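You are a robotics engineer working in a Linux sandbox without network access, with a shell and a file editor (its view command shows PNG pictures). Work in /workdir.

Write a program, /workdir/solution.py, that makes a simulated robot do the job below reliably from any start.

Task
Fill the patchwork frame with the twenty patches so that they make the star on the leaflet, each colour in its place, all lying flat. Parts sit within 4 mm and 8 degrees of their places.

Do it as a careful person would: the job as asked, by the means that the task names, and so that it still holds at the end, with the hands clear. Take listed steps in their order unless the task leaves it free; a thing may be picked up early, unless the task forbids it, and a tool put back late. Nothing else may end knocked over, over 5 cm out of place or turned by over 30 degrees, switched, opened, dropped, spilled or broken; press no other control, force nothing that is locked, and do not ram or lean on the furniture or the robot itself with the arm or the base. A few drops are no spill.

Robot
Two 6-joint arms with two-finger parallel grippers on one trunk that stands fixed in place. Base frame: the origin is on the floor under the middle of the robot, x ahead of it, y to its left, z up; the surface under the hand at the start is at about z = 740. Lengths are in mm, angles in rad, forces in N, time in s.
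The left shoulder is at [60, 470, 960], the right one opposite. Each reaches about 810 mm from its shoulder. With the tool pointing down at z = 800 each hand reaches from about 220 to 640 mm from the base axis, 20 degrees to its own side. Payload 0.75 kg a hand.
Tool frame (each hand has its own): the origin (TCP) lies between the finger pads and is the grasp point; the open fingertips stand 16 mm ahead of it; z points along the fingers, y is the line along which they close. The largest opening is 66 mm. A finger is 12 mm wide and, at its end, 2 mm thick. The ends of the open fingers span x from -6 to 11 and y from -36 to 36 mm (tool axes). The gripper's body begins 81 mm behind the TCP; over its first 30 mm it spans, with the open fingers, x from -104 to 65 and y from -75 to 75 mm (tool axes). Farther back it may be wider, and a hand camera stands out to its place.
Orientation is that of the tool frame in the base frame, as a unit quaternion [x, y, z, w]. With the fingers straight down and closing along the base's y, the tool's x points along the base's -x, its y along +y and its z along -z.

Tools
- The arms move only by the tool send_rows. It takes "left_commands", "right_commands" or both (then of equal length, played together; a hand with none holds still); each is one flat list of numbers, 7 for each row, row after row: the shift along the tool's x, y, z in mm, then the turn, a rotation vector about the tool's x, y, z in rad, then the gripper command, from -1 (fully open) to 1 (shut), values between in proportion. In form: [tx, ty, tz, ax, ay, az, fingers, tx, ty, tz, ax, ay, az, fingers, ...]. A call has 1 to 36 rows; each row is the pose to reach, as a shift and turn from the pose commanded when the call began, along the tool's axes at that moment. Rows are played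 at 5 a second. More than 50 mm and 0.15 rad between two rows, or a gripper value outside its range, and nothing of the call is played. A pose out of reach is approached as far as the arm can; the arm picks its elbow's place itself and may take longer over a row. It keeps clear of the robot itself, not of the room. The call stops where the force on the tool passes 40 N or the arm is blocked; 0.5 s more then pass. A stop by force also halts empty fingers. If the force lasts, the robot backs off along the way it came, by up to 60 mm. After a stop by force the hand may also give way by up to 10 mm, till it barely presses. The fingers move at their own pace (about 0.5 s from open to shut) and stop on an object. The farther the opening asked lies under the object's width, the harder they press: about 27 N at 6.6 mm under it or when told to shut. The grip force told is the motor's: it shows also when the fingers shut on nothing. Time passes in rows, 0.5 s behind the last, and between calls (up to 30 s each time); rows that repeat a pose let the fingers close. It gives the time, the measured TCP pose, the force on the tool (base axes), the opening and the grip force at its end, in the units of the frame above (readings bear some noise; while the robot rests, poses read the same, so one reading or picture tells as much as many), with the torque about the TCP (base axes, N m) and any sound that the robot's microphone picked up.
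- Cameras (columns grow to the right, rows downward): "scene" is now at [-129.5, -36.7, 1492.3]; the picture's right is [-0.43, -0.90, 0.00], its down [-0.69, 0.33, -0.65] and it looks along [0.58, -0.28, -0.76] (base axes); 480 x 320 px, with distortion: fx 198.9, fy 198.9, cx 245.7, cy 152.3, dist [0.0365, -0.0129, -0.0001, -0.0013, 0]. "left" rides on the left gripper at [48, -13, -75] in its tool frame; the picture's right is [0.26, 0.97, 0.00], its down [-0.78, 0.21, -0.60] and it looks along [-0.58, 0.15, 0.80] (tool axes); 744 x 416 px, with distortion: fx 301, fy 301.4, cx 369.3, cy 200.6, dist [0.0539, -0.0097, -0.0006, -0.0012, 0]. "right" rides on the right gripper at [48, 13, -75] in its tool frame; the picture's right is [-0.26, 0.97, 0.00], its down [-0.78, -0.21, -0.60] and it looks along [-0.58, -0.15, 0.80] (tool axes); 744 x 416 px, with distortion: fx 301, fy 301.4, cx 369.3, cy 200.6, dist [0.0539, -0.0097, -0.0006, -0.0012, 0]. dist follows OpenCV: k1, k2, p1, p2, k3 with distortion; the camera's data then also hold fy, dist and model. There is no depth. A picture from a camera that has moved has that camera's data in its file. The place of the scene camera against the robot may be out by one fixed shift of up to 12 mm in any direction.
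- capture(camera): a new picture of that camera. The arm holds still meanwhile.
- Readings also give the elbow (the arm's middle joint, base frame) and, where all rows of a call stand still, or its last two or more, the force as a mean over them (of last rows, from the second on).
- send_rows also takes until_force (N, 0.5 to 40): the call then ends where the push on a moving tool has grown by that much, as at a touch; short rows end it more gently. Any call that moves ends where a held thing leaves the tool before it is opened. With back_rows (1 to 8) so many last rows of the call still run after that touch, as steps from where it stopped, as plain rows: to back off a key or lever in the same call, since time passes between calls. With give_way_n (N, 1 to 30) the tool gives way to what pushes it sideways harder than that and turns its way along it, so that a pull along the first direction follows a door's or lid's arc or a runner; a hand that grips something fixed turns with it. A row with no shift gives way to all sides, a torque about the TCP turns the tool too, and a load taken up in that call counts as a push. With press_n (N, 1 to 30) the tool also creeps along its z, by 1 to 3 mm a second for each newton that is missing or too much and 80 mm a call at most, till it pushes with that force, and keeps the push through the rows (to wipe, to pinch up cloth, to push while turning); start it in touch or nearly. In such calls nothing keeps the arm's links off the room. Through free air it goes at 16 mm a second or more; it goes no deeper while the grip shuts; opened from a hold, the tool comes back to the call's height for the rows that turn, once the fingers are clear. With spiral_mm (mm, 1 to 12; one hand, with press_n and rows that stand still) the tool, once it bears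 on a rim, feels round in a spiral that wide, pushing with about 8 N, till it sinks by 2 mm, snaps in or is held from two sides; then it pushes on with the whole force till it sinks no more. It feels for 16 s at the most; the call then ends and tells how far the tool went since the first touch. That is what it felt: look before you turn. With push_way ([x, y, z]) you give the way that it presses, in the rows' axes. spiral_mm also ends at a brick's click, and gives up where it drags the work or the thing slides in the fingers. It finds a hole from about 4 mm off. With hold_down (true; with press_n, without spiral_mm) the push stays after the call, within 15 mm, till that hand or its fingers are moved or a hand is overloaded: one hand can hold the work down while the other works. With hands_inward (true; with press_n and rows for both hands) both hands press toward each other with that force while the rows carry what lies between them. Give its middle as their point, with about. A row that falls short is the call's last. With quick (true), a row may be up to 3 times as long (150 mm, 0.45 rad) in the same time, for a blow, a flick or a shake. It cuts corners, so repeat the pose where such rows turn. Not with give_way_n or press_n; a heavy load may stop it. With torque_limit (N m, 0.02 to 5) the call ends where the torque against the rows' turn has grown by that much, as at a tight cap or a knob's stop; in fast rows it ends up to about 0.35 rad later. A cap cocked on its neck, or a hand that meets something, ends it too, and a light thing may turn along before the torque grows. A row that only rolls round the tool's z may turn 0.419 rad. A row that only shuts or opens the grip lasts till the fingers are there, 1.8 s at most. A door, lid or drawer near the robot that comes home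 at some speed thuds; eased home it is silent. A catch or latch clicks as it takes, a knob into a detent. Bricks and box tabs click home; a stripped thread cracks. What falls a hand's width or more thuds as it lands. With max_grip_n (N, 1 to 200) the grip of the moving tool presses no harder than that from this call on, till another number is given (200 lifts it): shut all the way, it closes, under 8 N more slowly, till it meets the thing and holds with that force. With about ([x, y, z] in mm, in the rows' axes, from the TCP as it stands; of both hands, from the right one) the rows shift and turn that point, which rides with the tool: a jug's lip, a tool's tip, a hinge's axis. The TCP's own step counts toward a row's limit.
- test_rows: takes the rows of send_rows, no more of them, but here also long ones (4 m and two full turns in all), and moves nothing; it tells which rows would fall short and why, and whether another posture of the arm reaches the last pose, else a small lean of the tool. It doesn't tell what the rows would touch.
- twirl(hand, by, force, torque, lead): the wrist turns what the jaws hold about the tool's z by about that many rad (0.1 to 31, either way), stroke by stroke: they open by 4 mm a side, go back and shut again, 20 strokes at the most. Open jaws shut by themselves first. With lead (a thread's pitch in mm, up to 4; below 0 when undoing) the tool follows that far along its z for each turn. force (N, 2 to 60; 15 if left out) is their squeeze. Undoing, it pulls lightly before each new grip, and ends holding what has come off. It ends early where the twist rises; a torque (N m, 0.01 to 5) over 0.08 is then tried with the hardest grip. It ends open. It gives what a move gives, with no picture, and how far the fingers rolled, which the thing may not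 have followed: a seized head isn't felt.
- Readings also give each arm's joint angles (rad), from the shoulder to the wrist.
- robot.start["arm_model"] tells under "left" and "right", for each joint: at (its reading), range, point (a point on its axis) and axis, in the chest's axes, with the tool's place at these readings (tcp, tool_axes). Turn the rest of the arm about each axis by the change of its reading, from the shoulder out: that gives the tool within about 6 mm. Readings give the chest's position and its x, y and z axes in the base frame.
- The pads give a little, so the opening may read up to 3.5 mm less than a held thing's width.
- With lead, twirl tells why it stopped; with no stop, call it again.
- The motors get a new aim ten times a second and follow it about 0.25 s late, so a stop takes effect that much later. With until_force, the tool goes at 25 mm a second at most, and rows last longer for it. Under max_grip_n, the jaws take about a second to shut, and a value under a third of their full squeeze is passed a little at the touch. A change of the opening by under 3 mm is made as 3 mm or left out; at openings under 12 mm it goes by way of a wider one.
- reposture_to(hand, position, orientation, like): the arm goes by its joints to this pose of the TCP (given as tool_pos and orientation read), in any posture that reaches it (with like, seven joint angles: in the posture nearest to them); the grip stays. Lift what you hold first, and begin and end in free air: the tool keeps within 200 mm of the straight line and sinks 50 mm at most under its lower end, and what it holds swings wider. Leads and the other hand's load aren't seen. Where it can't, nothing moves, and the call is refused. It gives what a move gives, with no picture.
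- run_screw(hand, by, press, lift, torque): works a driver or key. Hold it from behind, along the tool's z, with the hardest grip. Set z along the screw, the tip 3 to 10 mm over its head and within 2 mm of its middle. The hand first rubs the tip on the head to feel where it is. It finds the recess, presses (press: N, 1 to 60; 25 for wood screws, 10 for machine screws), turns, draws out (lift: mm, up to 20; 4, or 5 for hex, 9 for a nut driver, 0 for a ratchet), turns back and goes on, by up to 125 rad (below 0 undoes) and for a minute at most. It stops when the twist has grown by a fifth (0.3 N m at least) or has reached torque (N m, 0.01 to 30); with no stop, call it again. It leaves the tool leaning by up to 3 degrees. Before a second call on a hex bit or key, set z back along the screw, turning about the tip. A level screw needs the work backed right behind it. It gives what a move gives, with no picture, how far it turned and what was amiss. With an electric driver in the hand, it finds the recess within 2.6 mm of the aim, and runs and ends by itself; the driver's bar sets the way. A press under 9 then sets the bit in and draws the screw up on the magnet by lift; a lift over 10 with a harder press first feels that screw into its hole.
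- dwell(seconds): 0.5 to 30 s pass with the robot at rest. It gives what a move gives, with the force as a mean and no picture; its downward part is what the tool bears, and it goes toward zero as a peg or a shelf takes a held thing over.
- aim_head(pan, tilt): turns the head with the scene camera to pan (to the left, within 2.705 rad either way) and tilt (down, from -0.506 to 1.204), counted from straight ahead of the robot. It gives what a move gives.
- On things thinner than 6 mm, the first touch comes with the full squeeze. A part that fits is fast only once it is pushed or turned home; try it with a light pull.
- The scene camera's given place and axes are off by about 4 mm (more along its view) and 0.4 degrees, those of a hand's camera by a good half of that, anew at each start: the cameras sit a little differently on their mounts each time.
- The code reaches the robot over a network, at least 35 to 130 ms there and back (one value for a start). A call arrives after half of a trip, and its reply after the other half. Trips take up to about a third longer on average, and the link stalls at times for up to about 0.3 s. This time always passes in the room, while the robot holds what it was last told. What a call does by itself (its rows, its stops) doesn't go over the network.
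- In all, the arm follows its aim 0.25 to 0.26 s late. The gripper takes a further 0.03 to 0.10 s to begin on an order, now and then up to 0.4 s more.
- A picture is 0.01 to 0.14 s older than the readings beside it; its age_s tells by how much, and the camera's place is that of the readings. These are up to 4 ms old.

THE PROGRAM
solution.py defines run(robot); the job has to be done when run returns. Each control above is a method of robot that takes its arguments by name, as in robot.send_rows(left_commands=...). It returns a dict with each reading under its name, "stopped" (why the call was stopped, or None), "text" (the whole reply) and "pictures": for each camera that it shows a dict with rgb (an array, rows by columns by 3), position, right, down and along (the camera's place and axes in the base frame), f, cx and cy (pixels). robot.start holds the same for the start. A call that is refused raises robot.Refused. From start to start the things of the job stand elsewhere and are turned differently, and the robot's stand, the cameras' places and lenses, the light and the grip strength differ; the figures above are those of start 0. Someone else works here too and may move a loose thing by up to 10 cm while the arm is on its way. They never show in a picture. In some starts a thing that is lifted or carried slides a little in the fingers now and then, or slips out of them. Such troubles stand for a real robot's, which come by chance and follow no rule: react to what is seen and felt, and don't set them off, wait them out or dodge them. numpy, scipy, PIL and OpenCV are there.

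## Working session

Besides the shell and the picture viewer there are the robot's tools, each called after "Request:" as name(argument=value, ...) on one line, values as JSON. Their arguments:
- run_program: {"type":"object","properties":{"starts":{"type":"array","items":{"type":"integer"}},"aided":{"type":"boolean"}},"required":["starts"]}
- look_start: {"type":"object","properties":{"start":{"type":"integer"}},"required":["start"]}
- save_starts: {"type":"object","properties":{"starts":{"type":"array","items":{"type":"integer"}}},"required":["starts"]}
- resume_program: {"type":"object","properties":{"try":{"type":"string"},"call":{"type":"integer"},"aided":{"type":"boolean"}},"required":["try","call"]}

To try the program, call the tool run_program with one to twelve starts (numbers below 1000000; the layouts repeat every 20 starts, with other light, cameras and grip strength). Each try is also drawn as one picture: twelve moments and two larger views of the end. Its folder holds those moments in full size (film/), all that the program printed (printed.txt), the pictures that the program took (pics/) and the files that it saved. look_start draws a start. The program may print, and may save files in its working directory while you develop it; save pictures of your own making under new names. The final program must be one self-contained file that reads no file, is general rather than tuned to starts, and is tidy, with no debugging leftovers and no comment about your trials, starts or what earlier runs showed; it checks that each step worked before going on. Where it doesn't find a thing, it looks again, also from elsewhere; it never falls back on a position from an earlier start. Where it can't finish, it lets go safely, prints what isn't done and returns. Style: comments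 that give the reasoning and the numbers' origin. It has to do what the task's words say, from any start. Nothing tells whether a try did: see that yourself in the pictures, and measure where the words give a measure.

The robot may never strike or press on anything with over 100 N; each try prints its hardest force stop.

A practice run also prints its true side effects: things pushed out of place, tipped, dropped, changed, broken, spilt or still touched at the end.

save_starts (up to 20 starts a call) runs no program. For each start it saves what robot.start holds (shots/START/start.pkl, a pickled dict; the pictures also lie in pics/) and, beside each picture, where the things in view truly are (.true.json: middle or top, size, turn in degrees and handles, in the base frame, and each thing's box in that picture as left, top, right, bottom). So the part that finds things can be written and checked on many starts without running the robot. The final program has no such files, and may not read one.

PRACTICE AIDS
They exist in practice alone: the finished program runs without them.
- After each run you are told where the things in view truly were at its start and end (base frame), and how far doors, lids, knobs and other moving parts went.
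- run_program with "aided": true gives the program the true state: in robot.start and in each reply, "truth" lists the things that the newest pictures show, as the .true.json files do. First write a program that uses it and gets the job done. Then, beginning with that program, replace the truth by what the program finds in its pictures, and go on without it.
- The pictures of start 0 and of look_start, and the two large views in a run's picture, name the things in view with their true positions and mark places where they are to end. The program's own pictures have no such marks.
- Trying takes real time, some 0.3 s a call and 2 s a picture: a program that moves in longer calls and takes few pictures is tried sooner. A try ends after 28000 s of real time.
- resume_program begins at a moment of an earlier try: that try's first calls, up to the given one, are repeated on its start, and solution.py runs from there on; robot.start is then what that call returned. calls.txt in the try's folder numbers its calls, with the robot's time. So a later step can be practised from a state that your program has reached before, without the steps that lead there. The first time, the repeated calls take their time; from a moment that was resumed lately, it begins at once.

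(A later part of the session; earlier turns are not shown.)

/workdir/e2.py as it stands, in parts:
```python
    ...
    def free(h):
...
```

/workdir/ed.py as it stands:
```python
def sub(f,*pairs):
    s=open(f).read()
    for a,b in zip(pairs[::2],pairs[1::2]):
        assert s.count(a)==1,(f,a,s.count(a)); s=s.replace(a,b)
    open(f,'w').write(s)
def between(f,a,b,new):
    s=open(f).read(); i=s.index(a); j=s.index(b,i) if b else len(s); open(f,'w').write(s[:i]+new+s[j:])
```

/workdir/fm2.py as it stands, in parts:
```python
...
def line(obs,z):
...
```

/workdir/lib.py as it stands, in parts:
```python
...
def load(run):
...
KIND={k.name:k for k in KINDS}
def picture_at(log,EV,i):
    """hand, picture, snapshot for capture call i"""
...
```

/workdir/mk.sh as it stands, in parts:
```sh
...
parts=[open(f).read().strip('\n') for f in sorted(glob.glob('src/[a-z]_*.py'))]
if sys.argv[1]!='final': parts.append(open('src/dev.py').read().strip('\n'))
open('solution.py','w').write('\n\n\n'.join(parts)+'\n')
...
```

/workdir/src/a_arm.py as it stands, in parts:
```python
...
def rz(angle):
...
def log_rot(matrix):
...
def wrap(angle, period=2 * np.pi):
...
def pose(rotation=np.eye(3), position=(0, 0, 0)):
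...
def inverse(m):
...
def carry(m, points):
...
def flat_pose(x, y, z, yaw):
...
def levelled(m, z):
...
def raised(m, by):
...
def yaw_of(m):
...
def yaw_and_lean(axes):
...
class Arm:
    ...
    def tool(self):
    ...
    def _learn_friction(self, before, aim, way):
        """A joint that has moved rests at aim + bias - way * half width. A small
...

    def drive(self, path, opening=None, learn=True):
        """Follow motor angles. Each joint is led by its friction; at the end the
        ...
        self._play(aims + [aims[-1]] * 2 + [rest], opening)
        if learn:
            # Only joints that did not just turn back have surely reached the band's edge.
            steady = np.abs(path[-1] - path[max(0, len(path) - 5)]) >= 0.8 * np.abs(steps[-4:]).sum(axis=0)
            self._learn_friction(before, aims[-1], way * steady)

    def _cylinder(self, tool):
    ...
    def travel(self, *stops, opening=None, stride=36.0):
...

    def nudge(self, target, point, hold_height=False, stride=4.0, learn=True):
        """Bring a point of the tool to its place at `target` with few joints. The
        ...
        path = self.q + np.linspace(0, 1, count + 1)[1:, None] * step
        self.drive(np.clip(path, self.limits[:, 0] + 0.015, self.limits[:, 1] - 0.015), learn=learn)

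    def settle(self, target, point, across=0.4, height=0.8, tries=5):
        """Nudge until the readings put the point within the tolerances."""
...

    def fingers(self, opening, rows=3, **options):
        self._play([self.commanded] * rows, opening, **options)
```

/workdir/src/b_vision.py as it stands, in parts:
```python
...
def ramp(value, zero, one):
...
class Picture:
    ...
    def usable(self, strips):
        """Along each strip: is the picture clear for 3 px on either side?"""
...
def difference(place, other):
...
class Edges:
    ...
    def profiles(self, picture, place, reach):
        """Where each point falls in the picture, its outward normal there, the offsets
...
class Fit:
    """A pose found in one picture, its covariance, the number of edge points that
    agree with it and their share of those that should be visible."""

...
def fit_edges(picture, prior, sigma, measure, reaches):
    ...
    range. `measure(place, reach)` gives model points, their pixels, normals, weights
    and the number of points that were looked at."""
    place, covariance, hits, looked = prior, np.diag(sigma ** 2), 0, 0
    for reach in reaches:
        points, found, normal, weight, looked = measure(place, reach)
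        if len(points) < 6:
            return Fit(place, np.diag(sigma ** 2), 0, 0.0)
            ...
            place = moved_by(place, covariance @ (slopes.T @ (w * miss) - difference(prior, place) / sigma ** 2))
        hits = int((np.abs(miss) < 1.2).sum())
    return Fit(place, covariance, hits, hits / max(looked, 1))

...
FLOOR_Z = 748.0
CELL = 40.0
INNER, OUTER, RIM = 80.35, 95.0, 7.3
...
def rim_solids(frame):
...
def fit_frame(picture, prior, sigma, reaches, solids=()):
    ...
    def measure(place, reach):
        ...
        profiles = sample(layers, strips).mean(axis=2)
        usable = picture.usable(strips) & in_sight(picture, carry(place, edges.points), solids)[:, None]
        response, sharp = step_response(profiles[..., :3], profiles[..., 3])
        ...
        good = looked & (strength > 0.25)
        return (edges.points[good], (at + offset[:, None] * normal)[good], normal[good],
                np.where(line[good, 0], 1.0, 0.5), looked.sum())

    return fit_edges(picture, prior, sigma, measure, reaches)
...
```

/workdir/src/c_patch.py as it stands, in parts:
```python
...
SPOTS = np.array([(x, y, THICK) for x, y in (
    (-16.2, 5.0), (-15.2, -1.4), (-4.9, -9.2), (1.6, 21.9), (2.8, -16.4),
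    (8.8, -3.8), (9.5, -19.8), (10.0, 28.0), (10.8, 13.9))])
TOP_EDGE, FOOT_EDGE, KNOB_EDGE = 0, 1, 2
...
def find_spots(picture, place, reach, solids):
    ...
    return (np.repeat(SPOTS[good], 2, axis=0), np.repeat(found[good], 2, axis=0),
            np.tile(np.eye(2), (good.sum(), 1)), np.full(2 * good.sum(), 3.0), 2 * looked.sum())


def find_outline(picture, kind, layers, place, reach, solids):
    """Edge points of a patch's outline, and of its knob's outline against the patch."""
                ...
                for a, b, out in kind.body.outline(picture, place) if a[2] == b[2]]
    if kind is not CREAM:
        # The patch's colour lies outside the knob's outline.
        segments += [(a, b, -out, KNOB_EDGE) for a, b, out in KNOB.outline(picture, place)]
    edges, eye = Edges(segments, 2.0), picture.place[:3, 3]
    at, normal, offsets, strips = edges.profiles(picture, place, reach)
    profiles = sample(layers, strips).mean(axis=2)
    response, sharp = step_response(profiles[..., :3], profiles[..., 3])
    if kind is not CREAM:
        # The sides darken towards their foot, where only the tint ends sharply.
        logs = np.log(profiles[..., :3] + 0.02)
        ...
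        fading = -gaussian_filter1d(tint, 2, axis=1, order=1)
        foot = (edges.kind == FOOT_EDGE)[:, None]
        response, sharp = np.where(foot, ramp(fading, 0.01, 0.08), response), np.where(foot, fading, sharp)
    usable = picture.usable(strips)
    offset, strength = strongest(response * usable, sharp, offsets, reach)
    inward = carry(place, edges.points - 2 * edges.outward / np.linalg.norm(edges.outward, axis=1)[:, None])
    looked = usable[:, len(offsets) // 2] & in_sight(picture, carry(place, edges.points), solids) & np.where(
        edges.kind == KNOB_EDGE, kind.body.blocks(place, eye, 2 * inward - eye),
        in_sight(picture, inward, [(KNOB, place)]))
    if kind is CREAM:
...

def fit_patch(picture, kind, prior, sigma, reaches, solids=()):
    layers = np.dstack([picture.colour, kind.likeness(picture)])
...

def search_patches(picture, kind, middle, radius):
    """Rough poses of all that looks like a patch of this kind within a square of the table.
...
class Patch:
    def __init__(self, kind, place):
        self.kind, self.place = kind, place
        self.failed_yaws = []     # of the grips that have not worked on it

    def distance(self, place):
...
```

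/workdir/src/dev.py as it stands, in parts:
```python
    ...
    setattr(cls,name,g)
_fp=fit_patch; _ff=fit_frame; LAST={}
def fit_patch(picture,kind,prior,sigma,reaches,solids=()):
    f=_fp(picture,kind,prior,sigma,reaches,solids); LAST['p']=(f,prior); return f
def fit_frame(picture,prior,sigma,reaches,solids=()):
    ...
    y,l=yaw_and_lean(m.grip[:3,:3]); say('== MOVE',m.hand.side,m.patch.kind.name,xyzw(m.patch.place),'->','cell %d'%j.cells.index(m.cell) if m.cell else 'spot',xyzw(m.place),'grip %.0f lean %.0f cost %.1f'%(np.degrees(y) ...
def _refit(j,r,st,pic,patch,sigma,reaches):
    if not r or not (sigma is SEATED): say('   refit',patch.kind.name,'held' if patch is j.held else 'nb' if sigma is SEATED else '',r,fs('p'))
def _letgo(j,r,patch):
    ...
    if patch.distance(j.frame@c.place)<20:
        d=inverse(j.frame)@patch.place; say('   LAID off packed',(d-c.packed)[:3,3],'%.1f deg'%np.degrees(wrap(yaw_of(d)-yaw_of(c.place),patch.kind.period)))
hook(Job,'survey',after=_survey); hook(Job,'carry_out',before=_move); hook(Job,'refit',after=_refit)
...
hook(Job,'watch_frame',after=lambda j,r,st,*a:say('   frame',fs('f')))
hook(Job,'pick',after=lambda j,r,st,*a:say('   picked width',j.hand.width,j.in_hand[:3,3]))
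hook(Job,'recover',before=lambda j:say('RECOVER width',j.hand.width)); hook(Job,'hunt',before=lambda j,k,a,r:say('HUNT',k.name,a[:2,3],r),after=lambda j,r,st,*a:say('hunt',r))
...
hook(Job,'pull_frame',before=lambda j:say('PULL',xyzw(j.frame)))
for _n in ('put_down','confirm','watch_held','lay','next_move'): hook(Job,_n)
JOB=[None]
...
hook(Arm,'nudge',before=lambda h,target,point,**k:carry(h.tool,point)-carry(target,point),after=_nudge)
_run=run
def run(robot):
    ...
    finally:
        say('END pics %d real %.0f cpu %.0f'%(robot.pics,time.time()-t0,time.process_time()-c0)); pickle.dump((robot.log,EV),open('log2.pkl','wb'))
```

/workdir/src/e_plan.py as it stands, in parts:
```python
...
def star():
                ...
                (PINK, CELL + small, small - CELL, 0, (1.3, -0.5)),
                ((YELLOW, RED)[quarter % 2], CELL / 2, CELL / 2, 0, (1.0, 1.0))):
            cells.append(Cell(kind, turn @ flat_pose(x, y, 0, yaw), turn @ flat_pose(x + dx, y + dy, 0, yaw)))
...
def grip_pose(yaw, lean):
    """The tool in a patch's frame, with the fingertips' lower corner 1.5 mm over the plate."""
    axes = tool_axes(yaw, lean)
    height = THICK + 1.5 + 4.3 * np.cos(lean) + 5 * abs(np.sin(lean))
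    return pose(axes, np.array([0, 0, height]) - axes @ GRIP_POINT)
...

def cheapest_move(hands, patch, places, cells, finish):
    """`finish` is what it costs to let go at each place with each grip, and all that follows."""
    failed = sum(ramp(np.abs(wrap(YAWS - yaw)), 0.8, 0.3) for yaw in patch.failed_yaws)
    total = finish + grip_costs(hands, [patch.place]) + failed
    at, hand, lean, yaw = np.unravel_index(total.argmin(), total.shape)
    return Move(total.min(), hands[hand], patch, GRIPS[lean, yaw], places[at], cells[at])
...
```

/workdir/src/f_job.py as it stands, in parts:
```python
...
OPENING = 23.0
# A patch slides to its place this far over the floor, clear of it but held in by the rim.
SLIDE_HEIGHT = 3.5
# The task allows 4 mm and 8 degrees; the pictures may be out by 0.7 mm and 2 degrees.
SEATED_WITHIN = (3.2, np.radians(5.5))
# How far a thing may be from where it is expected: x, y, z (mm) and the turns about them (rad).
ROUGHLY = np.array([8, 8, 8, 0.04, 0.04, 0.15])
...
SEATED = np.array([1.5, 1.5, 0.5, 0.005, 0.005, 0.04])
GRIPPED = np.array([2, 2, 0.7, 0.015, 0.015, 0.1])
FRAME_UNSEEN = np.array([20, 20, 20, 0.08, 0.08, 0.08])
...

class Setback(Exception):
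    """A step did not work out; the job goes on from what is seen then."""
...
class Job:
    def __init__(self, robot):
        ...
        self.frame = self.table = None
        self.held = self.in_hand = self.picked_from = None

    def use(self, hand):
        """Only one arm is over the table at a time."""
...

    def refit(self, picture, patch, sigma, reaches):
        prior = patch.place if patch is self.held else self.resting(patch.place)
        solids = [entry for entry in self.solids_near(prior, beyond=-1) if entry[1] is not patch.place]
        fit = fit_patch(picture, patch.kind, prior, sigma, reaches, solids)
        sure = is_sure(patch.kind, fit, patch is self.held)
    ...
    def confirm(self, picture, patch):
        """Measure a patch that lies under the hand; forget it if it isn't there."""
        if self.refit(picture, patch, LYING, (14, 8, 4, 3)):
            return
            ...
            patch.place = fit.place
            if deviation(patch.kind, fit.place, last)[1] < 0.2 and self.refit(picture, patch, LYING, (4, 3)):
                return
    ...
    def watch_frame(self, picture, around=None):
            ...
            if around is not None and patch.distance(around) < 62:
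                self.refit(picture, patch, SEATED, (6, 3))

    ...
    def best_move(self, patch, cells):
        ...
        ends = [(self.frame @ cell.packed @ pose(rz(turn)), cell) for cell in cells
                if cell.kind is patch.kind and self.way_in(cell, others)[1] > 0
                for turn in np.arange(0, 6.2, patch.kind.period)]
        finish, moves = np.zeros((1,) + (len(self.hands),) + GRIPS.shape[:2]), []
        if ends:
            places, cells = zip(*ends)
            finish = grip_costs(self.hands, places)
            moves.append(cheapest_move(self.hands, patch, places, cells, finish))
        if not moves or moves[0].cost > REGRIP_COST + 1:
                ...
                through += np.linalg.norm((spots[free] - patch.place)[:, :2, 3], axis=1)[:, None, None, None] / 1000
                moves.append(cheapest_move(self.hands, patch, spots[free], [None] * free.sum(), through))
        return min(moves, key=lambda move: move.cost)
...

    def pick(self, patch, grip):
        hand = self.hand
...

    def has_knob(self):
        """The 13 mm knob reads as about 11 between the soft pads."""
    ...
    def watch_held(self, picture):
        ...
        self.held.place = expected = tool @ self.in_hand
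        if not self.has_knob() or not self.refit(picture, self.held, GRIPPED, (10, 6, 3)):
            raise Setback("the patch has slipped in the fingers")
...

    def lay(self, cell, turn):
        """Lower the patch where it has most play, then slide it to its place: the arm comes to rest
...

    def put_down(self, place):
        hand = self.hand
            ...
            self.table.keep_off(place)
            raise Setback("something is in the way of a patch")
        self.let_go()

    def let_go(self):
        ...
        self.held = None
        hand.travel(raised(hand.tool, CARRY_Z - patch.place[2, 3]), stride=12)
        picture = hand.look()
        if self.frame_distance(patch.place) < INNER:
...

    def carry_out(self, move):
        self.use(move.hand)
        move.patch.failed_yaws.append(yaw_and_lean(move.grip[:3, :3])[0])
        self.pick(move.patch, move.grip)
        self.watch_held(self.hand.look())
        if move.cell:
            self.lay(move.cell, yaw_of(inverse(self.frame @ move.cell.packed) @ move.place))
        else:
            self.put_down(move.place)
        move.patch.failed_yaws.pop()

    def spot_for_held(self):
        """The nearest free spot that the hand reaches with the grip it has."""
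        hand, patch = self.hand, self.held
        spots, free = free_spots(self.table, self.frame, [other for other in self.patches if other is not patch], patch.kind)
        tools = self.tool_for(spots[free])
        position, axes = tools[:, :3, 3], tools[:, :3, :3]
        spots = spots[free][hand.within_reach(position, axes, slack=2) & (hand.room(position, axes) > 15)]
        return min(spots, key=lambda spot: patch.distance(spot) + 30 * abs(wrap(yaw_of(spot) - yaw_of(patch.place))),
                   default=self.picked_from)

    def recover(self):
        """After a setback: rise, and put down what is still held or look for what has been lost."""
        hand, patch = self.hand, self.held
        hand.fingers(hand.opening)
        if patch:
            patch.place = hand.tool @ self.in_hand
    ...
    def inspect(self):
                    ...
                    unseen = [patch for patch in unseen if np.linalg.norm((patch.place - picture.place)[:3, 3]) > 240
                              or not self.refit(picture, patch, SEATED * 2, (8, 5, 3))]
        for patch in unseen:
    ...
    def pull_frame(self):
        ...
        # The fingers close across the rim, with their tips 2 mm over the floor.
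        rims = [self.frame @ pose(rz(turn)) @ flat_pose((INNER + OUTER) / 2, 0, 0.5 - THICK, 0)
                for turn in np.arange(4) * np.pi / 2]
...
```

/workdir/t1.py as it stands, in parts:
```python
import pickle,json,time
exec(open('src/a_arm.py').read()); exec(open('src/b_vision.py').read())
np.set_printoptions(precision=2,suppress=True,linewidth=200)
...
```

View /workdir/v/a.png

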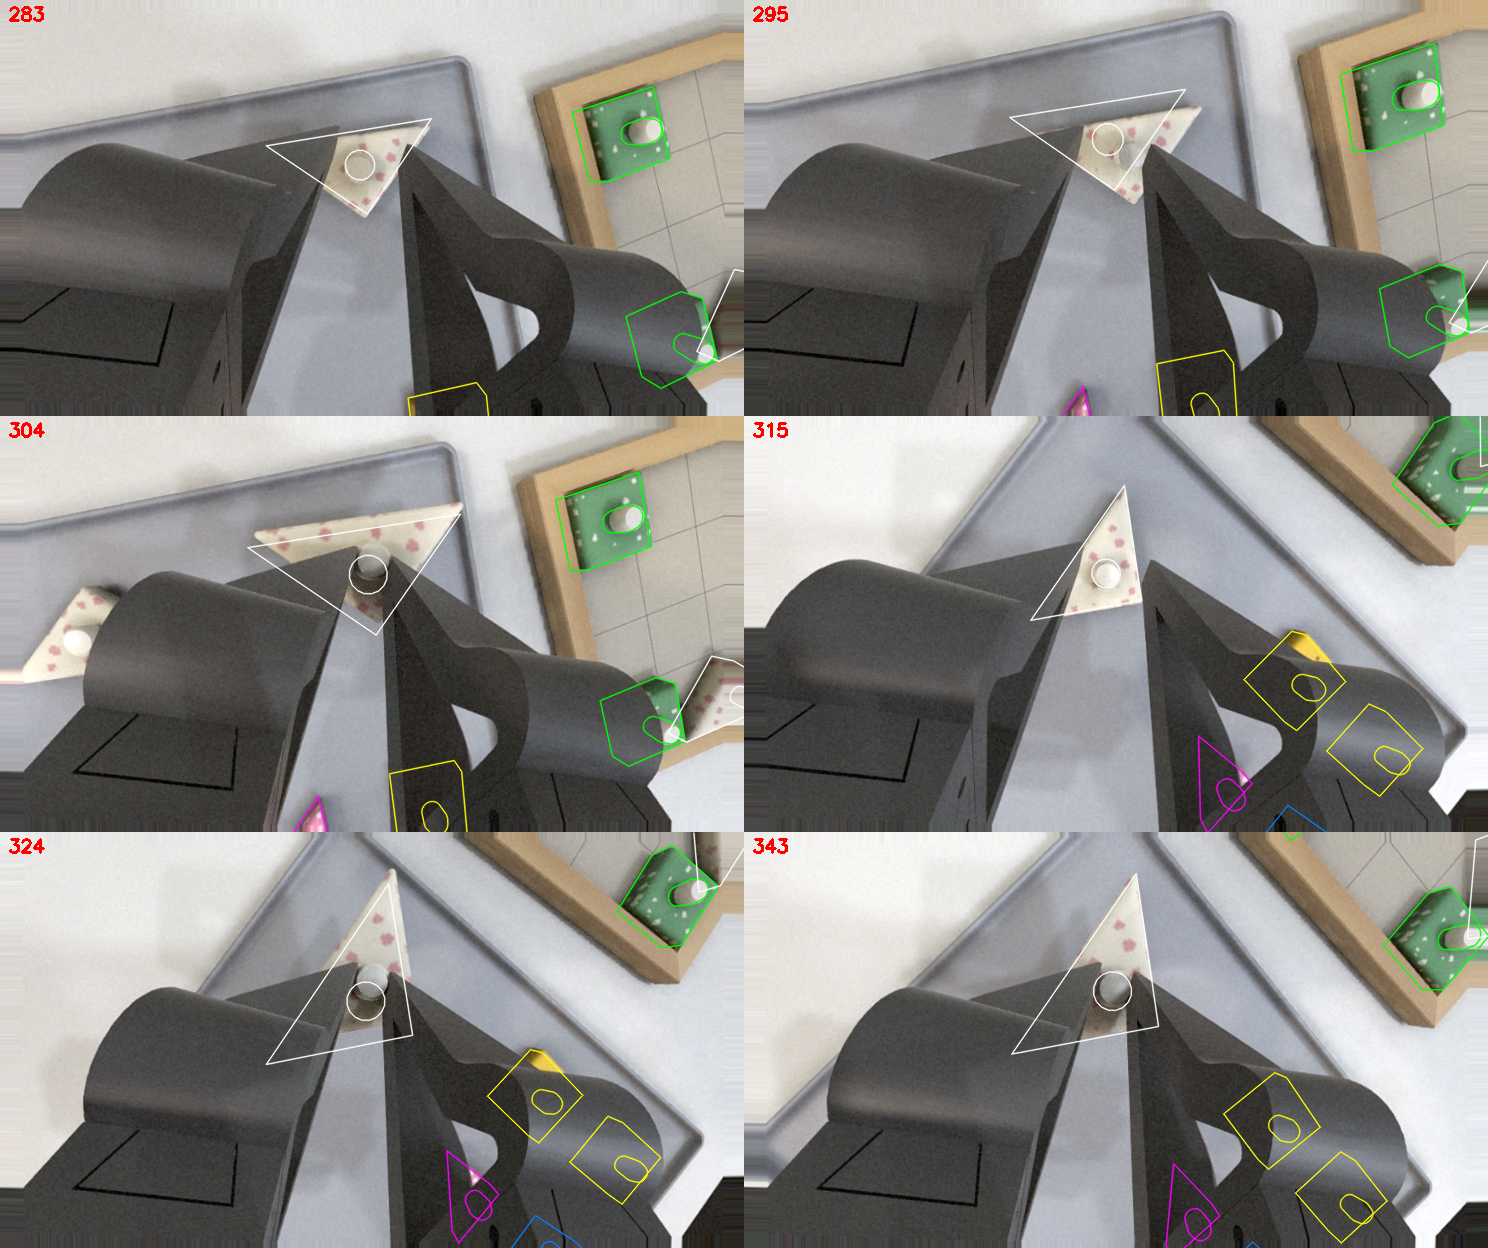

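```bash
cd /workdir && awk '/nudge/{l=$0} /MOVE/{m=$0} /LAID/{split(l,a,"->"); sub(/.*grip/,"",m); print a[2], "|", $0, m}' runs/013_start0/dev.txt | sed 's/False//g;s/True//g;s/LAID off packed//;s/cost.*//' | cut -c1-120
python3 - <<'P'
from ed import *
between('src/c_patch.py','# Measured in the hand cameras','KNOB = ','''# Measured in the hand cameras' pictures (mm). A patch is a padded plate, half a millimetre smaller
# all round than its cell, with a barrel-shaped knob on the centre of its inscribed circle. Its
# origin is under the knob. Its face is FACE high; the rounded edge looks like a sharp one at THICK.
THICK, FACE, TALL = 10.2, 12.0, 21.0
''')
between('src/c_patch.py','SPOTS = ','TOP_EDGE, FOOT','''SPOTS = np.array([(x, y, FACE) for x, y in ((-15.2, 4.9), (-14.3, -1.5), (-4.4, -9.0), (2.2, 21.6), (3.3, -16.1),
                                            (9.6, -3.9), (10.2, -19.2), (10.7, 27.6), (11.4, 13.6))])
''')
P
cat > t14.py <<'P'
from lib import *
import lib
src=open('src/c_patch.py').read(); a=src.index('def find_outline'); b=src.index('def fit_patch'); base=src[a:b]
V={'old':base,
 'lin':base.replace("        foot = (edges.kind == FOOT_EDGE)[:, None]\n","""        foot = (edges.kind == FOOT_EDGE)[:, None]
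        chroma = kind.strength(profiles[..., 0] - profiles[..., 1], profiles[..., 2] - profiles[..., 1])
        sharp = np.where((edges.kind == TOP_EDGE)[:, None], -gaussian_filter1d(chroma, 2, axis=1, order=1), sharp)
        response = response * (sharp > 0)
"""),
 'lin2':base.replace("        foot = (edges.kind == FOOT_EDGE)[:, None]\n","""        foot = (edges.kind == FOOT_EDGE)[:, None]
        chroma = kind.strength(profiles[..., 0] - profiles[..., 1], profiles[..., 2] - profiles[..., 1])
        fall = -gaussian_filter1d(chroma, 2, axis=1, order=1)
        fall = fall / np.maximum(fall.max(axis=1, keepdims=True), 1e-3)
        top = (edges.kind == TOP_EDGE)[:, None]
        sharp = np.where(top, fall, sharp)
        response = np.where(top, response * ramp(fall, 0, 0.6), response)
"""),
 'log':base.replace("foot = (edges.kind == FOOT_EDGE)","foot = (edges.kind != KNOB_EDGE)")}
R={k:[] for k in V}
for run in sys.argv[1:]:
  log,EV=load(run)
  for i in sorted(EV)[1::2]:
    if log[i][0]!='capture': continue
    h,p,s=picture_at(log,EV,i); P=[Patch(KIND[n],pl) for n,pl in s['patches']]
    if s['held'] is not None: P[s['held']].place=h.tool@s['in_hand']
    for k,q in enumerate(P):
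        if q.kind is CREAM or np.linalg.norm((q.place-p.place)[:3,3])>175 or carry(inverse(p.place),q.place[:3,3])[2]<40: continue
        sol=solids_of([o for o in P if o is not q and o.distance(q.place)<75])+rim_solids(s['frame'])
        inside=np.abs((inverse(s['frame'])@q.place)[:2,3]).max()<INNER
        pr=levelled(q.place,s['frame'][2,3] if inside and k!=s['held'] else q.place[2,3]); rows={}
        for n,c in V.items():
            exec(c,lib.__dict__); f=lib.fit_patch(p,q.kind,pr,LYING,(8,4,3),sol)
            rows[n]=(KINDS.index(q.kind),inside,k==s['held'],f.share,f.hits,*difference(pr,f.place))
            if f.hits<12: break
        else:
            for n in V: R[n].append(rows[n])
for n,r in R.items():
    r=np.array(r)
    for nm,m in (('loose',(r[:,1]==0)&(r[:,2]==0)),('frame',(r[:,1]==1)&(r[:,2]==0)),('held',r[:,2]==1)):
        x=r[m]; print(n,nm,m.sum(),'share',np.percentile(x[:,3],[5,25,50]),'dz',np.percentile(x[:,7],[10,50,90]),'by kind',np.array([x[x[:,0]==k,3].mean() if (x[:,0]==k).any() else 0 for k in (0,2,3,4,5)]))
P
export OMP_NUM_THREADS=1 OPENBLAS_NUM_THREADS=1; time python3 t14.py runs/013_start0 runs/012_start2
```

```text
 [-0.  -0.2 -3.6] -0.2  2  |   93   213     [ 0.7 -0.7  1.8] -0.2 deg  90 lean -0 
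 [ 0.1 -0.5  0.3] 0.1  2  |  132   288     [0.3 0.2 0.9] 0.4 deg  -0 lean -0 
 [ 0.5 -0.2  1.1] 0.1  2  |  199   410     [ 0.6  0.3 -0.2] 0.1 deg  -0 lean -15 
 [1.7 1.2 5.2] 0.0  2  |  239   484     [-0.1 -0.6 -0.2] -0.4 deg  -45 lean 25 
 [0.7 0.4 0.8] 0.1  2  |  279   554     [1.2 0.8 0.2] 0.3 deg  150 lean -8 
 [0.2 0.2 1. ] 0.1  2  |  588  1107     [0.9 0.8 0.1] 0.3 deg  158 lean -0 
 [ 1.4 -0.5  0.4] -0.1  2  |  687  1287     [ 2.2 -0.3 -0.1] 0.2 deg  105 lean 15 
 [0.1 0.5 1.9] 0.1  2  |  820  1562     [ 0.4  0.8 -0. ] -0.7 deg  -135 lean 20 
 [-0.7 -0.6  0.6] 0.1  2  |  841  1601     [-0.2 -0.4 -0.3] 0.5 deg  -0 lean -0 
 [ 0.5 -0.1 -1.5] 0.0  2  |  859  1642     [1.  0.2 0. ] 1.0 deg  38 lean -0 
 [0.3 0.4 0. ] -0.1  2  |  877  1675     [ 0.8  0.9 -0.5] -0.2 deg  -0 lean -0 
 [-0.   0.2 -1.8] -0.1  2  |  894  1705     [ 0.6  1.2 -0. ] 0.1 deg  75 lean 8 
 [ 1.5 -0.8  3.2] -0.2  2  |  915  1739     [ 1.4  1.1 -0.2] -0.9 deg  7 lean -8 
 [-0.3 -0.2 -2.8] -0.1  2  |  933  1763     [-0.7 -0.3 -0.1] -1.0 deg  23 lean -8 
 [-0.2 -0.4  0.9] 0.2  2  |  955  1798     [-0.7 -0.7 -0. ] 0.1 deg  142 lean 15 
 [ 0.3 -0.8  0.8] -0.2  2  |  991  1866     [-0.2 -0.4 -0.5] -0.8 deg  7 lean -15 
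 [0.6 0.5 1.2] -0.1  2  | 1035  1956     [1.2 1.3 0. ] 0.2 deg  142 lean 20 
 [-0.   1.1  1.5] -0.1  2  | 1078  2044     [ 0.5  0.9 -0.2] -0.6 deg  -45 lean 20 
 [ 0.1 -0.1 -0.1] -0.0  2  | 1101  2080     [ 0.9  0.  -0. ] 1.1 deg  -120 lean -8 
 [-0.  -0.5  2.5] -0.1  2  | 1127  2122     [ 0.8 -0.3 -0.4] 0.5 deg  -38 lean 8 
 [ 0.1  0.5 -0.5] 0.3  2  | 1162  2182     [0.6 0.3 0.5] 0.5 deg  135 lean 15 
 [-0.3 -0.9  0.7] -0.1  2  | 1184  2228     [-0.1  0.1  0.3] -0.4 deg  165 lean 25 
 [ 0.1  0.  -0.3] -0.1  2  | 1229  2304     [ 1.  -0.2  0. ] 0.1 deg  -0 lean -0 
 [ 0.5 -0.3 -0.1] 0.2  2  | 1271  2370     [0.1 0.4 0.7] 0.8 deg  105 lean -8 
 [-0.1  1.   1.9] -0.0  2  | 1293  2404     [0.4 1.1 0.5] -0.2 deg  -135 lean 20 
old loose 37 share [0.68 0.76 0.87] dz [-0.54 -0.03  0.24] by kind [0.88 0.78 0.78 0.92 0.88]
old frame 150 share [0.59 0.71 0.81] dz [-0.21  0.    0.36] by kind [0.81 0.78 0.76 0.95 0.76]
old held 30 share [0.68 0.78 0.84] dz [-0.67 -0.1   0.25] by kind [0.86 0.75 0.84 0.98 0.79]
lin loose 37 share [0.71 0.79 0.88] dz [-0.84 -0.06  0.22] by kind [0.92 0.79 0.81 0.89 0.89]
lin frame 150 share [0.58 0.76 0.84] dz [-0.21  0.    0.25] by kind [0.87 0.73 0.83 0.95 0.79]
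lin held 30 share [0.68 0.78 0.87] dz [-0.79 -0.17  0.11] by kind [0.91 0.74 0.85 0.97 0.78]
lin2 loose 37 share [0.71 0.79 0.88] dz [-0.84 -0.06  0.22] by kind [0.92 0.79 0.81 0.89 0.89]
lin2 frame 150 share [0.58 0.76 0.84] dz [-0.21  0.    0.25] by kind [0.87 0.72 0.83 0.95 0.8 ]
lin2 held 30 share [0.68 0.78 0.87] dz [-0.79 -0.17  0.11] by kind [0.91 0.74 0.85 0.97 0.78]
log loose 37 share [0.6  0.77 0.84] dz [-0.62  0.    0.51] by kind [0.89 0.74 0.81 0.88 0.72]
log frame 150 share [0.52 0.68 0.78] dz [-0.09  0.05  0.51] by kind [0.82 0.68 0.79 0.83 0.73]
log held 30 share [0.68 0.77 0.87] dz [-0.87 -0.22  0.23] by kind [0.88 0.78 0.85 0.89 0.77]
real	0m34.554s
user	0m34.958s
sys	0m0.657s
```

```bash
cd /workdir && awk '($1>=225 && $1<=236)||($1>=903 && $1<=912)||($1>=1110 && $1<=1124)||($1>=86&&$1<=90)' runs/013_start0/dev.txt | grep -E 'nudge|held' | cut -c1-110
cat > t15.py <<'P'
from lib import *
import lib
from ed import *
R=[]
for run in sys.argv[1:]:
  log,EV=load(run); rng=np.random.default_rng(0)
  for i in sorted(EV)[1::2]:
    if log[i][0]!='capture': continue
    h,p,s=picture_at(log,EV,i); P=[Patch(KIND[n],pl) for n,pl in s['patches']]
    if s['held'] is not None: P[s['held']].place=h.tool@s['in_hand']
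    for k,q in enumerate(P):
        if np.linalg.norm((q.place-p.place)[:3,3])>175 or carry(inverse(p.place),q.place[:3,3])[2]<40: continue
        sol=solids_of([o for o in P if o is not q and o.distance(q.place)<75])+rim_solids(s['frame'])
        pr=levelled(q.place,q.place[2,3]); f=fit_patch(p,q.kind,pr,LYING,(8,4,3),sol)
        if f.hits<12: continue
        R.append((KINDS.index(q.kind),0,f.share,f.hits,0))
        for _ in range(2):
            a=rng.uniform(0,7); d=rng.uniform(3,12)
            g=fit_patch(p,q.kind,f.place@flat_pose(d*np.cos(a),d*np.sin(a),0,rng.normal()*.15),LYING,(14,8,4,3),sol); e=deviation(q.kind,g.place,f.place)
            R.append((KINDS.index(q.kind),1+(e[0]>1.5 or e[1]>.07),g.share,g.hits,e[0]))
R=np.array(R)
for nm,m in (('cream',R[:,0]==1),('others',R[:,0]!=1)):
    t=R[m&(R[:,1]==0)]; w=R[m&(R[:,1]==2)]; print(nm,len(t),'true share',np.percentile(t[:,2],[1,5,25,50]),'converged',(m&(R[:,1]==1)).sum(),'false',len(w))
    for th in (.55,.6,.65,.7,.75): 
        lim=8 if nm=='cream' else 20
        print('   ',th,'true rejected %.3f'%(t[:,2]<=th).mean(),'false accepted',((w[:,2]>th)&(w[:,3]>=lim)).sum(),np.sort(w[(w[:,2]>th)&(w[:,3]>=lim),4])[-6:])
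P
python3 - <<'P'
from ed import *
between('src/c_patch.py','''    if kind is not CREAM:
        # The sides darken''','''    usable = picture.usable(strips)''','''    if kind is not CREAM:
        # Shadows beside a patch have no tint, so its edge is where the tint ends. The sides darken
        # towards their foot, which takes the logarithm to tell.
        top, foot = ((edges.kind == edge)[:, None] for edge in (TOP_EDGE, FOOT_EDGE))
        colours = np.where(foot[..., None], np.log(profiles[..., :3] + 0.02), profiles[..., :3])
        tint = kind.strength(colours[..., 0] - colours[..., 1], colours[..., 2] - colours[..., 1])
        sharp = np.where(top | foot, -gaussian_filter1d(tint, 2, axis=1, order=1), sharp)
        response = np.where(foot, ramp(sharp, 0.01, 0.08), response * (sharp > 0))
''')
sub('src/b_vision.py','''        hits = int((np.abs(miss) < 1.2).sum())
''','''        distance = np.linalg.norm(carry(place, points) - picture.place[:3, 3], axis=1)
        hits = int((np.abs(miss) < np.maximum(1.2, 0.65 * picture.focal[0] / distance)).sum())
''','''    agree with it and their share''','''    agree with it (to 1.2 px or 0.65 mm) and their share''')
P
export OMP_NUM_THREADS=1 OPENBLAS_NUM_THREADS=1; time python3 t15.py runs/013_start0 runs/012_start2
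```

```text
  87   204    refit green held True 0.85/39 d[-0.1  0.  -0.3 -0.3  0.   0.5]
  88   205       nudge [ 0.4  0.4 10.1] -> [ 0.1  0.5 -1. ] 0.0 False
  89   207       nudge [ 3.5 -2.7 -1. ] -> [ 0.7 -0.9 -3.9] -0.1 True 2 False
  90   209       nudge [ 0.7 -0.9 -3.9] -> [-0.  -0.2 -3.6] -0.2 False 2 False
 225   460    refit green held True 1.00/43 d[-0.1  0.7 -0.3  0.1  0.1  0.2]
 228   466    refit green held True 0.88/37 d[ 0.  -0.  -0.1  0.1  0.1 -0.1]
 229   468       nudge [2.3 0.5 1.5] -> [-0.5 -0.1  0.5] -0.0 True
 230   470       nudge [-0.5 -0.1 12.2] -> [1.  0.2 1.7] -0.3 False
 231   471       nudge [-2.2 -3.2  1.7] -> [ 0.8 -0.4  2.3] -0.0 False 2 False
 232   473       nudge [ 0.8 -0.4  2.3] -> [1.3 1.1 3. ] 0.0 False 2 False
 233   474       nudge [1.3 1.1 3. ] -> [1.2 1.3 2.4] 0.1 False 2 False
 234   476       nudge [1.2 1.3 5.9] -> [0.8 0.8 5.2] 0.1 False 2 False
 235   478       nudge [0.8 0.8 5.2] -> [3.2 2.  6. ] -0.1 False 2 False
 236   480       nudge [3.2 2.  6. ] -> [1.7 1.2 5.2] 0.0 False 2 False
 905  1724    refit blue held True 0.79/22 d[ 0.3 -0.6 -0.   0.  -0.   0.2]
 906  1726       nudge [-0.1 -0.6  9.8] -> [-1.1 -0.1 -1.5] -0.0 False
 907  1728       nudge [ 2.8 -5.7 -1.5] -> [1.1 0.1 1.4] 0.1 False 2 False
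 908  1729       nudge [1.1 0.1 1.4] -> [-0.2 -0.8  1.5] -0.0 True 2 False
 909  1730       nudge [-0.2 -0.8  1.5] -> [-0.7 -0.3  1.6] -0.0 True 2 False
 910  1732       nudge [-0.7 -0.3  5.1] -> [0.9 1.  4.7] -0.0 False 2 False
 911  1734       nudge [0.9 1.  4.7] -> [1.5 0.7 4.3] -0.0 False 2 False
 912  1736       nudge [1.5 0.7 4.3] -> [ 1.5 -0.8  3.2] -0.2 False 2 False
1111  2099    refit red held True 0.79/37 d[ 0.2 -0.3 -0.2  0.  -0.   0.2]
1112  2101       nudge [-0.1  0.6  9.8] -> [ 0.6 -0.3  5.3] 0.1 False
1113  2103       nudge [ 0.6 -0.3  5.3] -> [ 0.4 -0.5  2.9] 0.1 False
1115  2104    refit red held True 0.85/40 d[-0.1 -0.5 -0.1 -0.  -0.1 -0.3]
1116  2106       nudge [ 1.5 -2.9 -3. ] -> [-0.9 -0.1 -2.9] 0.1 False
1117  2108       nudge [-0.9 -0.1 -2.9] -> [-0.6 -0.4 -2.6] 0.2 False
1118  2109       nudge [-0.6 -0.4 -2.6] -> [-1.9 -1.1  0.3] 0.1 False
1119  2111       nudge [-1.9 -1.1  0.3] -> [0.1 0.  0.8] 0.1 True
1120  2113       nudge [ 0.1  0.  12.5] -> [-0.6 -0.6 -0.4] 0.0 False
1121  2114       nudge [-1.7  1.6 -0.4] -> [-0.3 -0.1  0.4] -0.3 True 2 False
1122  2116       nudge [-0.3 -0.1  3.9] -> [-1.1 -1.1  0.5] -0.1 False 2 False
1123  2117       nudge [-1.1 -1.1  0.5] -> [-1.2 -1.   0.7] -0.1 True 2 False
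1124  2119       nudge [-1.2 -1.   0.7] -> [-0.  -0.5  2.5] -0.1 True 2 False
cream 186 true share [0.66 0.88 1.   1.  ] converged 134 false 238
    0.55 true rejected 0.000 false accepted 40 [10.64 11.43 12.47 13.76 16.   16.38]
    0.6 true rejected 0.005 false accepted 22 [10.59 10.64 11.43 13.76 16.   16.38]
    0.65 true rejected 0.011 false accepted 16 [10.53 10.59 10.64 13.76 16.   16.38]
    0.7 true rejected 0.022 false accepted 13 [10.53 10.59 10.64 13.76 16.   16.38]
    0.75 true rejected 0.022 false accepted 5 [ 3.83  8.14 10.59 10.64 16.  ]
others 221 true share [0.51 0.68 0.8  0.88] converged 181 false 261
    0.55 true rejected 0.023 false accepted 10 [2.16 3.11 3.16 4.23 4.25 4.97]
    0.6 true rejected 0.032 false accepted 7 [2.09 2.12 2.16 3.11 3.16 4.97]
    0.65 true rejected 0.050 false accepted 6 [1.71 2.09 2.12 2.16 3.16 4.97]
    0.7 true rejected 0.090 false accepted 3 [1.71 2.09 2.12]
    0.75 true rejected 0.140 false accepted 3 [1.71 2.09 2.12]
real	0m52.428s
user	0m52.433s
sys	0m0.876s
```

```bash
cd /workdir
python3 - <<'P'
from ed import *
# weighted share
sub('src/b_vision.py','''    agree with it (to 1.2 px or 0.65 mm) and their share of those that should be visible."""''','''    agree with it (to 1.2 px or 0.65 mm) and their share, by weight, of those that should be visible."""''',
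'''    and the number of points that were looked at."""
    place, covariance, hits, looked = prior, np.diag(sigma ** 2), 0, 0
''','''    and the weight of all the points that were looked at."""
    place = prior
''','''        distance = np.linalg.norm(carry(place, points) - picture.place[:3, 3], axis=1)
        hits = int((np.abs(miss) < np.maximum(1.2, 0.65 * picture.focal[0] / distance)).sum())
    return Fit(place, covariance, hits, hits / max(looked, 1))
''','''    distance = np.linalg.norm(carry(place, points) - picture.place[:3, 3], axis=1)
    agree = np.abs(miss) < np.maximum(1.2, 0.65 * picture.focal[0] / distance)
    return Fit(place, covariance, agree.sum(), weight[agree].sum() / looked)
''','''        if len(points) < 6:''','''        if len(points) < 4:''','''        return (edges.points[good], (at + offset[:, None] * normal)[good], normal[good],
                np.where(line[good, 0], 1.0, 0.5), looked.sum())
''','''        weight = np.where(line[:, 0], 1.0, 0.5)
        return (edges.points[good], (at + offset[:, None] * normal)[good], normal[good],
                weight[good], weight[looked].sum())
''')
sub('src/c_patch.py','''np.full(2 * good.sum(), 3.0), 2 * looked.sum())''','''np.full(2 * good.sum(), 3.0), 2 * 3.0 * looked.sum())''',
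'''    return (edges.points[good], (at + offset[:, None] * normal)[good], normal[good],
            np.array([1.0, 0.3, 0.5])[edges.kind[good]] * (0.4 if kind is CREAM else 1), looked.sum())
''','''    weight = np.array([1.0, 0.3, 0.5])[edges.kind] * (0.4 if kind is CREAM else 1)
    return edges.points[good], (at + offset[:, None] * normal)[good], normal[good], weight[good], weight[looked].sum()
''','''def search_patches(''','''def track_patch(picture, kind, prior, sigma, solids):
    """The best fit near a pose. A fit finds its way from about 3 mm off, so unless the first
    one is clearly right, others start from all round, as far out as `sigma` suggests."""
    best = fit_patch(picture, kind, prior, sigma, (8, 5, 3), solids)
    if 0 < best.share < 0.8 or sigma[0] > 2 and best.share < 0.8:
        for angle in np.arange(6) * np.pi / 3:
            start = prior @ flat_pose(*min(1.5 * sigma[0], 5) * np.array([np.cos(angle), np.sin(angle)]), 0, 0)
            fit = fit_patch(picture, kind, start, sigma, (10, 6, 4, 3), solids)
            best = max(best, fit, key=lambda fit: fit.share ** 2 * fit.hits)
    return best


def search_patches(''','''        self.failed_yaws = []     # of the grips that have not worked on it
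''','')
sub('src/e_plan.py','''    height = THICK + 1.5 + 4.3''','''    height = FACE + 1.2 + 4.3''','1.5 mm over the plate','1.2 mm over its face',
'''def cheapest_move(hands, patch, places, cells, finish):
    """`finish` is what it costs to let go at each place with each grip, and all that follows."""
    failed = sum(ramp(np.abs(wrap(YAWS - yaw)), 0.8, 0.3) for yaw in patch.failed_yaws)
    total = finish + grip_costs(hands, [patch.place]) + failed
''','''def cheapest_move(hands, patch, places, cells, finish, failed_yaws):
    """`finish` is what it costs to let go at each place with each grip, and all that follows.
    Grips like those that have just failed cost more."""
    total = finish + grip_costs(hands, [patch.place])
    total += sum(ramp(np.abs(wrap(YAWS - yaw)), 0.8, 0.3) for yaw in failed_yaws)
''','''CELL / 2, CELL / 2, 0, (1.0, 1.0))''','''CELL / 2, CELL / 2, 0, (0.7, 0.7))''')
sub('src/a_arm.py','def drive(self, path, opening=None, learn=True):','def drive(self, path, opening=None):','''        if learn:
            # Only joints that did not just turn back have surely reached the band's edge.
            steady = np.abs(path[-1] - path[max(0, len(path) - 5)]) >= 0.8 * np.abs(steps[-4:]).sum(axis=0)
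            self._learn_friction(before, aims[-1], way * steady)
''','''        # Only joints that did not just turn back have surely reached the band's edge.
        steady = np.abs(path[-1] - path[max(0, len(path) - 5)]) >= 0.8 * np.abs(steps[-4:]).sum(axis=0)
        self._learn_friction(before, aims[-1], way * steady)
''','hold_height=False, stride=4.0, learn=True):','hold_height=False, stride=4.0):',', learn=learn)',')')
between('src/a_arm.py','    def settle(','    def fingers(','''    def settle(self, target, point, across, height, tries=6):
        """Nudge until the readings put the point within the tolerances."""
        for _ in range(tries):
            now = self.tool
            miss = carry(target, point) - carry(now, point)
            twist = abs(log_rot(target[:3, :3] @ now[:3, :3].T)[2])
            if np.hypot(*miss[:2]) < across and abs(miss[2]) < height and twist < 0.02 * across:
                return
            self.nudge(target, point, hold_height=abs(miss[2]) < height)

''')
f='src/f_job.py'
between(f,'# A patch slides to its place','# How far a thing may be','''# The task allows 4 mm and 8 degrees; the pictures may be out by 0.7 mm and 2 degrees.
SEATED_WITHIN = (2.9, np.radians(5.5))
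''')
sub(f,'GRIPPED = np.array([2, 2, 0.7, 0.015, 0.015, 0.1])','GRIPPED = np.array([3, 3, 1.0, 0.015, 0.015, 0.1])',
'''        self.held = self.in_hand = self.picked_from = None
''','''        self.held = self.in_hand = self.picked_from = None
        self.failed_yaws = {kind: [] for kind in KINDS}
''','def refit(self, picture, patch, sigma, reaches):','def refit(self, picture, patch, sigma):','fit = fit_patch(picture, patch.kind, prior, sigma, reaches, solids)','fit = track_patch(picture, patch.kind, prior, sigma, solids)',
'LYING, (14, 8, 4, 3))','LYING)','LYING, (4, 3))','LYING)','SEATED, (6, 3))','SEATED)','GRIPPED, (10, 6, 3))','GRIPPED)','SEATED * 2, (8, 5, 3))','2 * SEATED)',
'''        finish, moves = np.zeros((1,) + (len(self.hands),) + GRIPS.shape[:2]), []
''','''        ends = [end for end in ends if lies_in(patch, end[0])] or ends
        finish, moves, failed = np.zeros((1, len(self.hands), *GRIPS.shape[:2])), [], self.failed_yaws[patch.kind]
''','''                if cell.kind is patch.kind and self.way_in(cell, others)[1] > 0
''','''                if cell.kind is patch.kind and (self.way_in(cell, others)[1] > 0 or patch.distance(self.frame @ cell.place) < 6)
''','places, cells, finish))','places, cells, finish, failed))','[None] * free.sum(), through))','[None] * free.sum(), through, failed))',
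'''class Setback(''','''def lies_in(patch, place):
    """Is the patch so near a place in the frame that it can be slid there?"""
    return patch.distance(place) < 7 and abs(wrap(yaw_of(patch.place) - yaw_of(place))) < 0.25


class Setback(''')
between(f,'    def pick(self','    def has_knob','''    def take(self, patch, grip):
        """Grip the knob. The arm may arrive 6 mm off, so it first lines up just above the knob."""
        hand = self.hand
        hand.travel(levelled(patch.place, CARRY_Z) @ grip, opening=OPENING)
        self.confirm(hand.look(), patch)
        place = levelled(patch.place, patch.place[2, 3])
        above = raised(place @ grip, TALL - FACE + 3)
        hand.travel(above, stride=12)
        hand.settle(above, GRIP_POINT, across=1.8, height=3.0)
        hand.settle(place @ grip, GRIP_POINT, across=1.2, height=1.0)
        hand.fingers(0)
        if not self.has_knob():
            raise Setback("the fingers missed the knob")
        # Shutting draws the knob to the middle between the fingers.
        self.held, self.in_hand, self.picked_from = patch, inverse(hand.tool) @ place, place
        self.in_hand[1, 3] = 0

    def rise(self, height):
        """Straight up, till a patch in the fingers would be at this height."""
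        tool = self.hand.tool
        self.hand.travel(raised(tool, height - (tool @ self.in_hand)[2, 3]), stride=12)

''')
between(f,'    def lay(self','    def put_down','''    def in_cell(self, place, shift=(0, 0), height=0.0):
        """A pose in the frame's coordinates, shifted and raised, in the base frame."""
        return levelled(self.frame, self.frame[2, 3]) @ pose(position=(*shift, height)) @ place

    def watch_cell(self, goal):
        """The frame, the neighbours and the held patch, all in one picture."""
        picture = self.hand.look()
        self.held.place = self.hand.tool @ self.in_hand
        self.watch_frame(picture, self.in_cell(goal))
        self.watch_held(picture)

    def insert(self, cell, turn):
        """Lower the patch where it has most play: the arm comes to rest up to 1 mm off, and the
        gaps of the finished star are no wider than that."""
        hand, goal = self.hand, cell.packed @ pose(rz(turn))
        others = [patch for patch in self.patches if patch is not self.held]
        hand.travel(self.tool_for(self.in_cell(goal, self.way_in(cell, others)[0], CARRY_Z - FLOOR_Z)))
        for _ in range(4):
            hand.travel(self.tool_for(self.in_cell(goal, self.way_in(cell, others)[0], TALL + 1)), stride=10)
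            self.watch_cell(goal)
            shift, play = self.way_in(cell, others)
            if play < 0:
                raise Setback("a cell has become too narrow")
            hand.settle(self.tool_for(self.in_cell(goal, shift, FACE + 6)), self.in_hand[:3, 3],
                        across=np.clip(play / 3, 0.6, 1.2), height=3.0)
            # On the rim it would stand 7 mm high, on a neighbour 12.
            if self.lower_to(self.in_cell(goal, shift, 2.5), within=3.3):
                return
        raise Setback("a patch doesn't go into its cell")

    def lower_to(self, place, within):
        """Does the held patch get down to a place? Friction may cut a go short."""
        for _ in range(3):
            self.hand.nudge(self.tool_for(place), self.in_hand[:3, 3])
            if self.held_miss(place)[2] < within:
                return True
        return False

''')
sub(f,'''        hand.travel(raised(hand.tool, CARRY_Z - patch.place[2, 3]), stride=12)
''','''        self.rise(CARRY_Z)
''','''            raise Setback("something is in the way of a patch")
        self.let_go()
''','''            raise Setback("something is in the way of a patch")
        self.let_go()
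''')
between(f,'    def carry_out(self','    def spot_for_held','''    def carry_out(self, move):
        hand, patch, cell = move.hand, move.patch, move.cell
        self.use(hand)
        self.failed_yaws[patch.kind].append(yaw_and_lean(move.grip[:3, :3])[0])
        self.take(patch, move.grip)
        if not cell:
            self.rise(CARRY_Z)
            self.watch_held(hand.look())
            self.put_down(move.place)
        else:
            turn = yaw_of(inverse(self.frame @ cell.packed) @ move.place)
            last = len(self.in_frame()) == len(self.cells) - 1
            goal = (cell.place if last else cell.packed) @ pose(rz(turn))
            if lies_in(patch, move.place):
                self.rise(self.frame[2, 3] + 2)
                self.watch_cell(goal)
            else:
                self.rise(CARRY_Z)
                self.watch_held(hand.look())
                self.insert(cell, turn)
            # It slides to its place just clear of the floor.
            hand.settle(self.tool_for(self.in_cell(goal, height=1.0)), self.in_hand[:3, 3], across=0.7, height=1.5)
            self.let_go()
        self.failed_yaws[patch.kind].clear()

''')
sub(f,"flat_pose((INNER + OUTER) / 2, 0, 0.5 - THICK, 0)","flat_pose((INNER + OUTER) / 2, 0, 0.8 - FACE, 0)")
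sub('src/dev.py','def _refit(j,r,st,pic,patch,sigma,reaches):','def _refit(j,r,st,pic,patch,sigma):',"'watch_held','lay',","'watch_held','insert',","hook(Job,'pick',","hook(Job,'take',",
'''_fp=fit_patch;''','''_fp=track_patch;''','''def fit_patch(picture,kind,prior,sigma,reaches,solids=()):
    f=_fp(picture,kind,prior,sigma,reaches,solids)''','''def track_patch(picture,kind,prior,sigma,solids):
    f=_fp(picture,kind,prior,sigma,solids)''',"pickle.dump((robot.log,EV),open('log2.pkl','wb'))","pickle.dump((robot.log,EV),open('log2.pkl','wb')); pickle.dump(DR,open('drives.pkl','wb'))",
'''_run=run''','''DR=[]
hook(Arm,'drive',before=lambda h,path,opening=None:(h.q.copy(),h.band.copy(),h.commanded.copy()),after=lambda h,r,st,path,opening=None:DR.append((len(SPY[0].log)-1,h.side,*st,np.array(path),h.q.copy())))
_run=run''',"    if not r or not (sigma is SEATED): say(","    if (not r and LAST['p'][0].hits>=20) or not (sigma is SEATED): say(")
P
sed -i 's/f=fit_patch(p,q.kind,pr,LYING,(8,4,3),sol)/f=track_patch(p,q.kind,pr,LYING,sol)/; s/g=fit_patch(p,q.kind,\(.*\),LYING,(14,8,4,3),sol)/g=track_patch(p,q.kind,\1,LYING,sol)/; s/\[1::2\]/[1::3]/' t15.py
./mk.sh; export OMP_NUM_THREADS=1 OPENBLAS_NUM_THREADS=1; time python3 t15.py runs/013_start0 runs/012_start2
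```

```text
1917 solution.py
cream 137 true share [0.9  0.94 0.99 1.  ] converged 181 false 93
    0.55 true rejected 0.000 false accepted 2 [ 9.63 15.55]
    0.6 true rejected 0.000 false accepted 1 [15.55]
    0.65 true rejected 0.000 false accepted 1 [15.55]
    0.7 true rejected 0.000 false accepted 0 []
    0.75 true rejected 0.000 false accepted 0 []
others 157 true share [0.47 0.71 0.82 0.9 ] converged 228 false 86
    0.55 true rejected 0.019 false accepted 8 [3.37 3.48 3.49 3.76 6.27 6.58]
    0.6 true rejected 0.019 false accepted 5 [1.88 2.51 3.37 3.49 3.76]
    0.65 true rejected 0.025 false accepted 5 [1.88 2.51 3.37 3.49 3.76]
    0.7 true rejected 0.051 false accepted 4 [2.51 3.37 3.49 3.76]
    0.75 true rejected 0.076 false accepted 4 [2.51 3.37 3.49 3.76]
real	2m10.517s
user	2m10.024s
sys	0m0.664s
```

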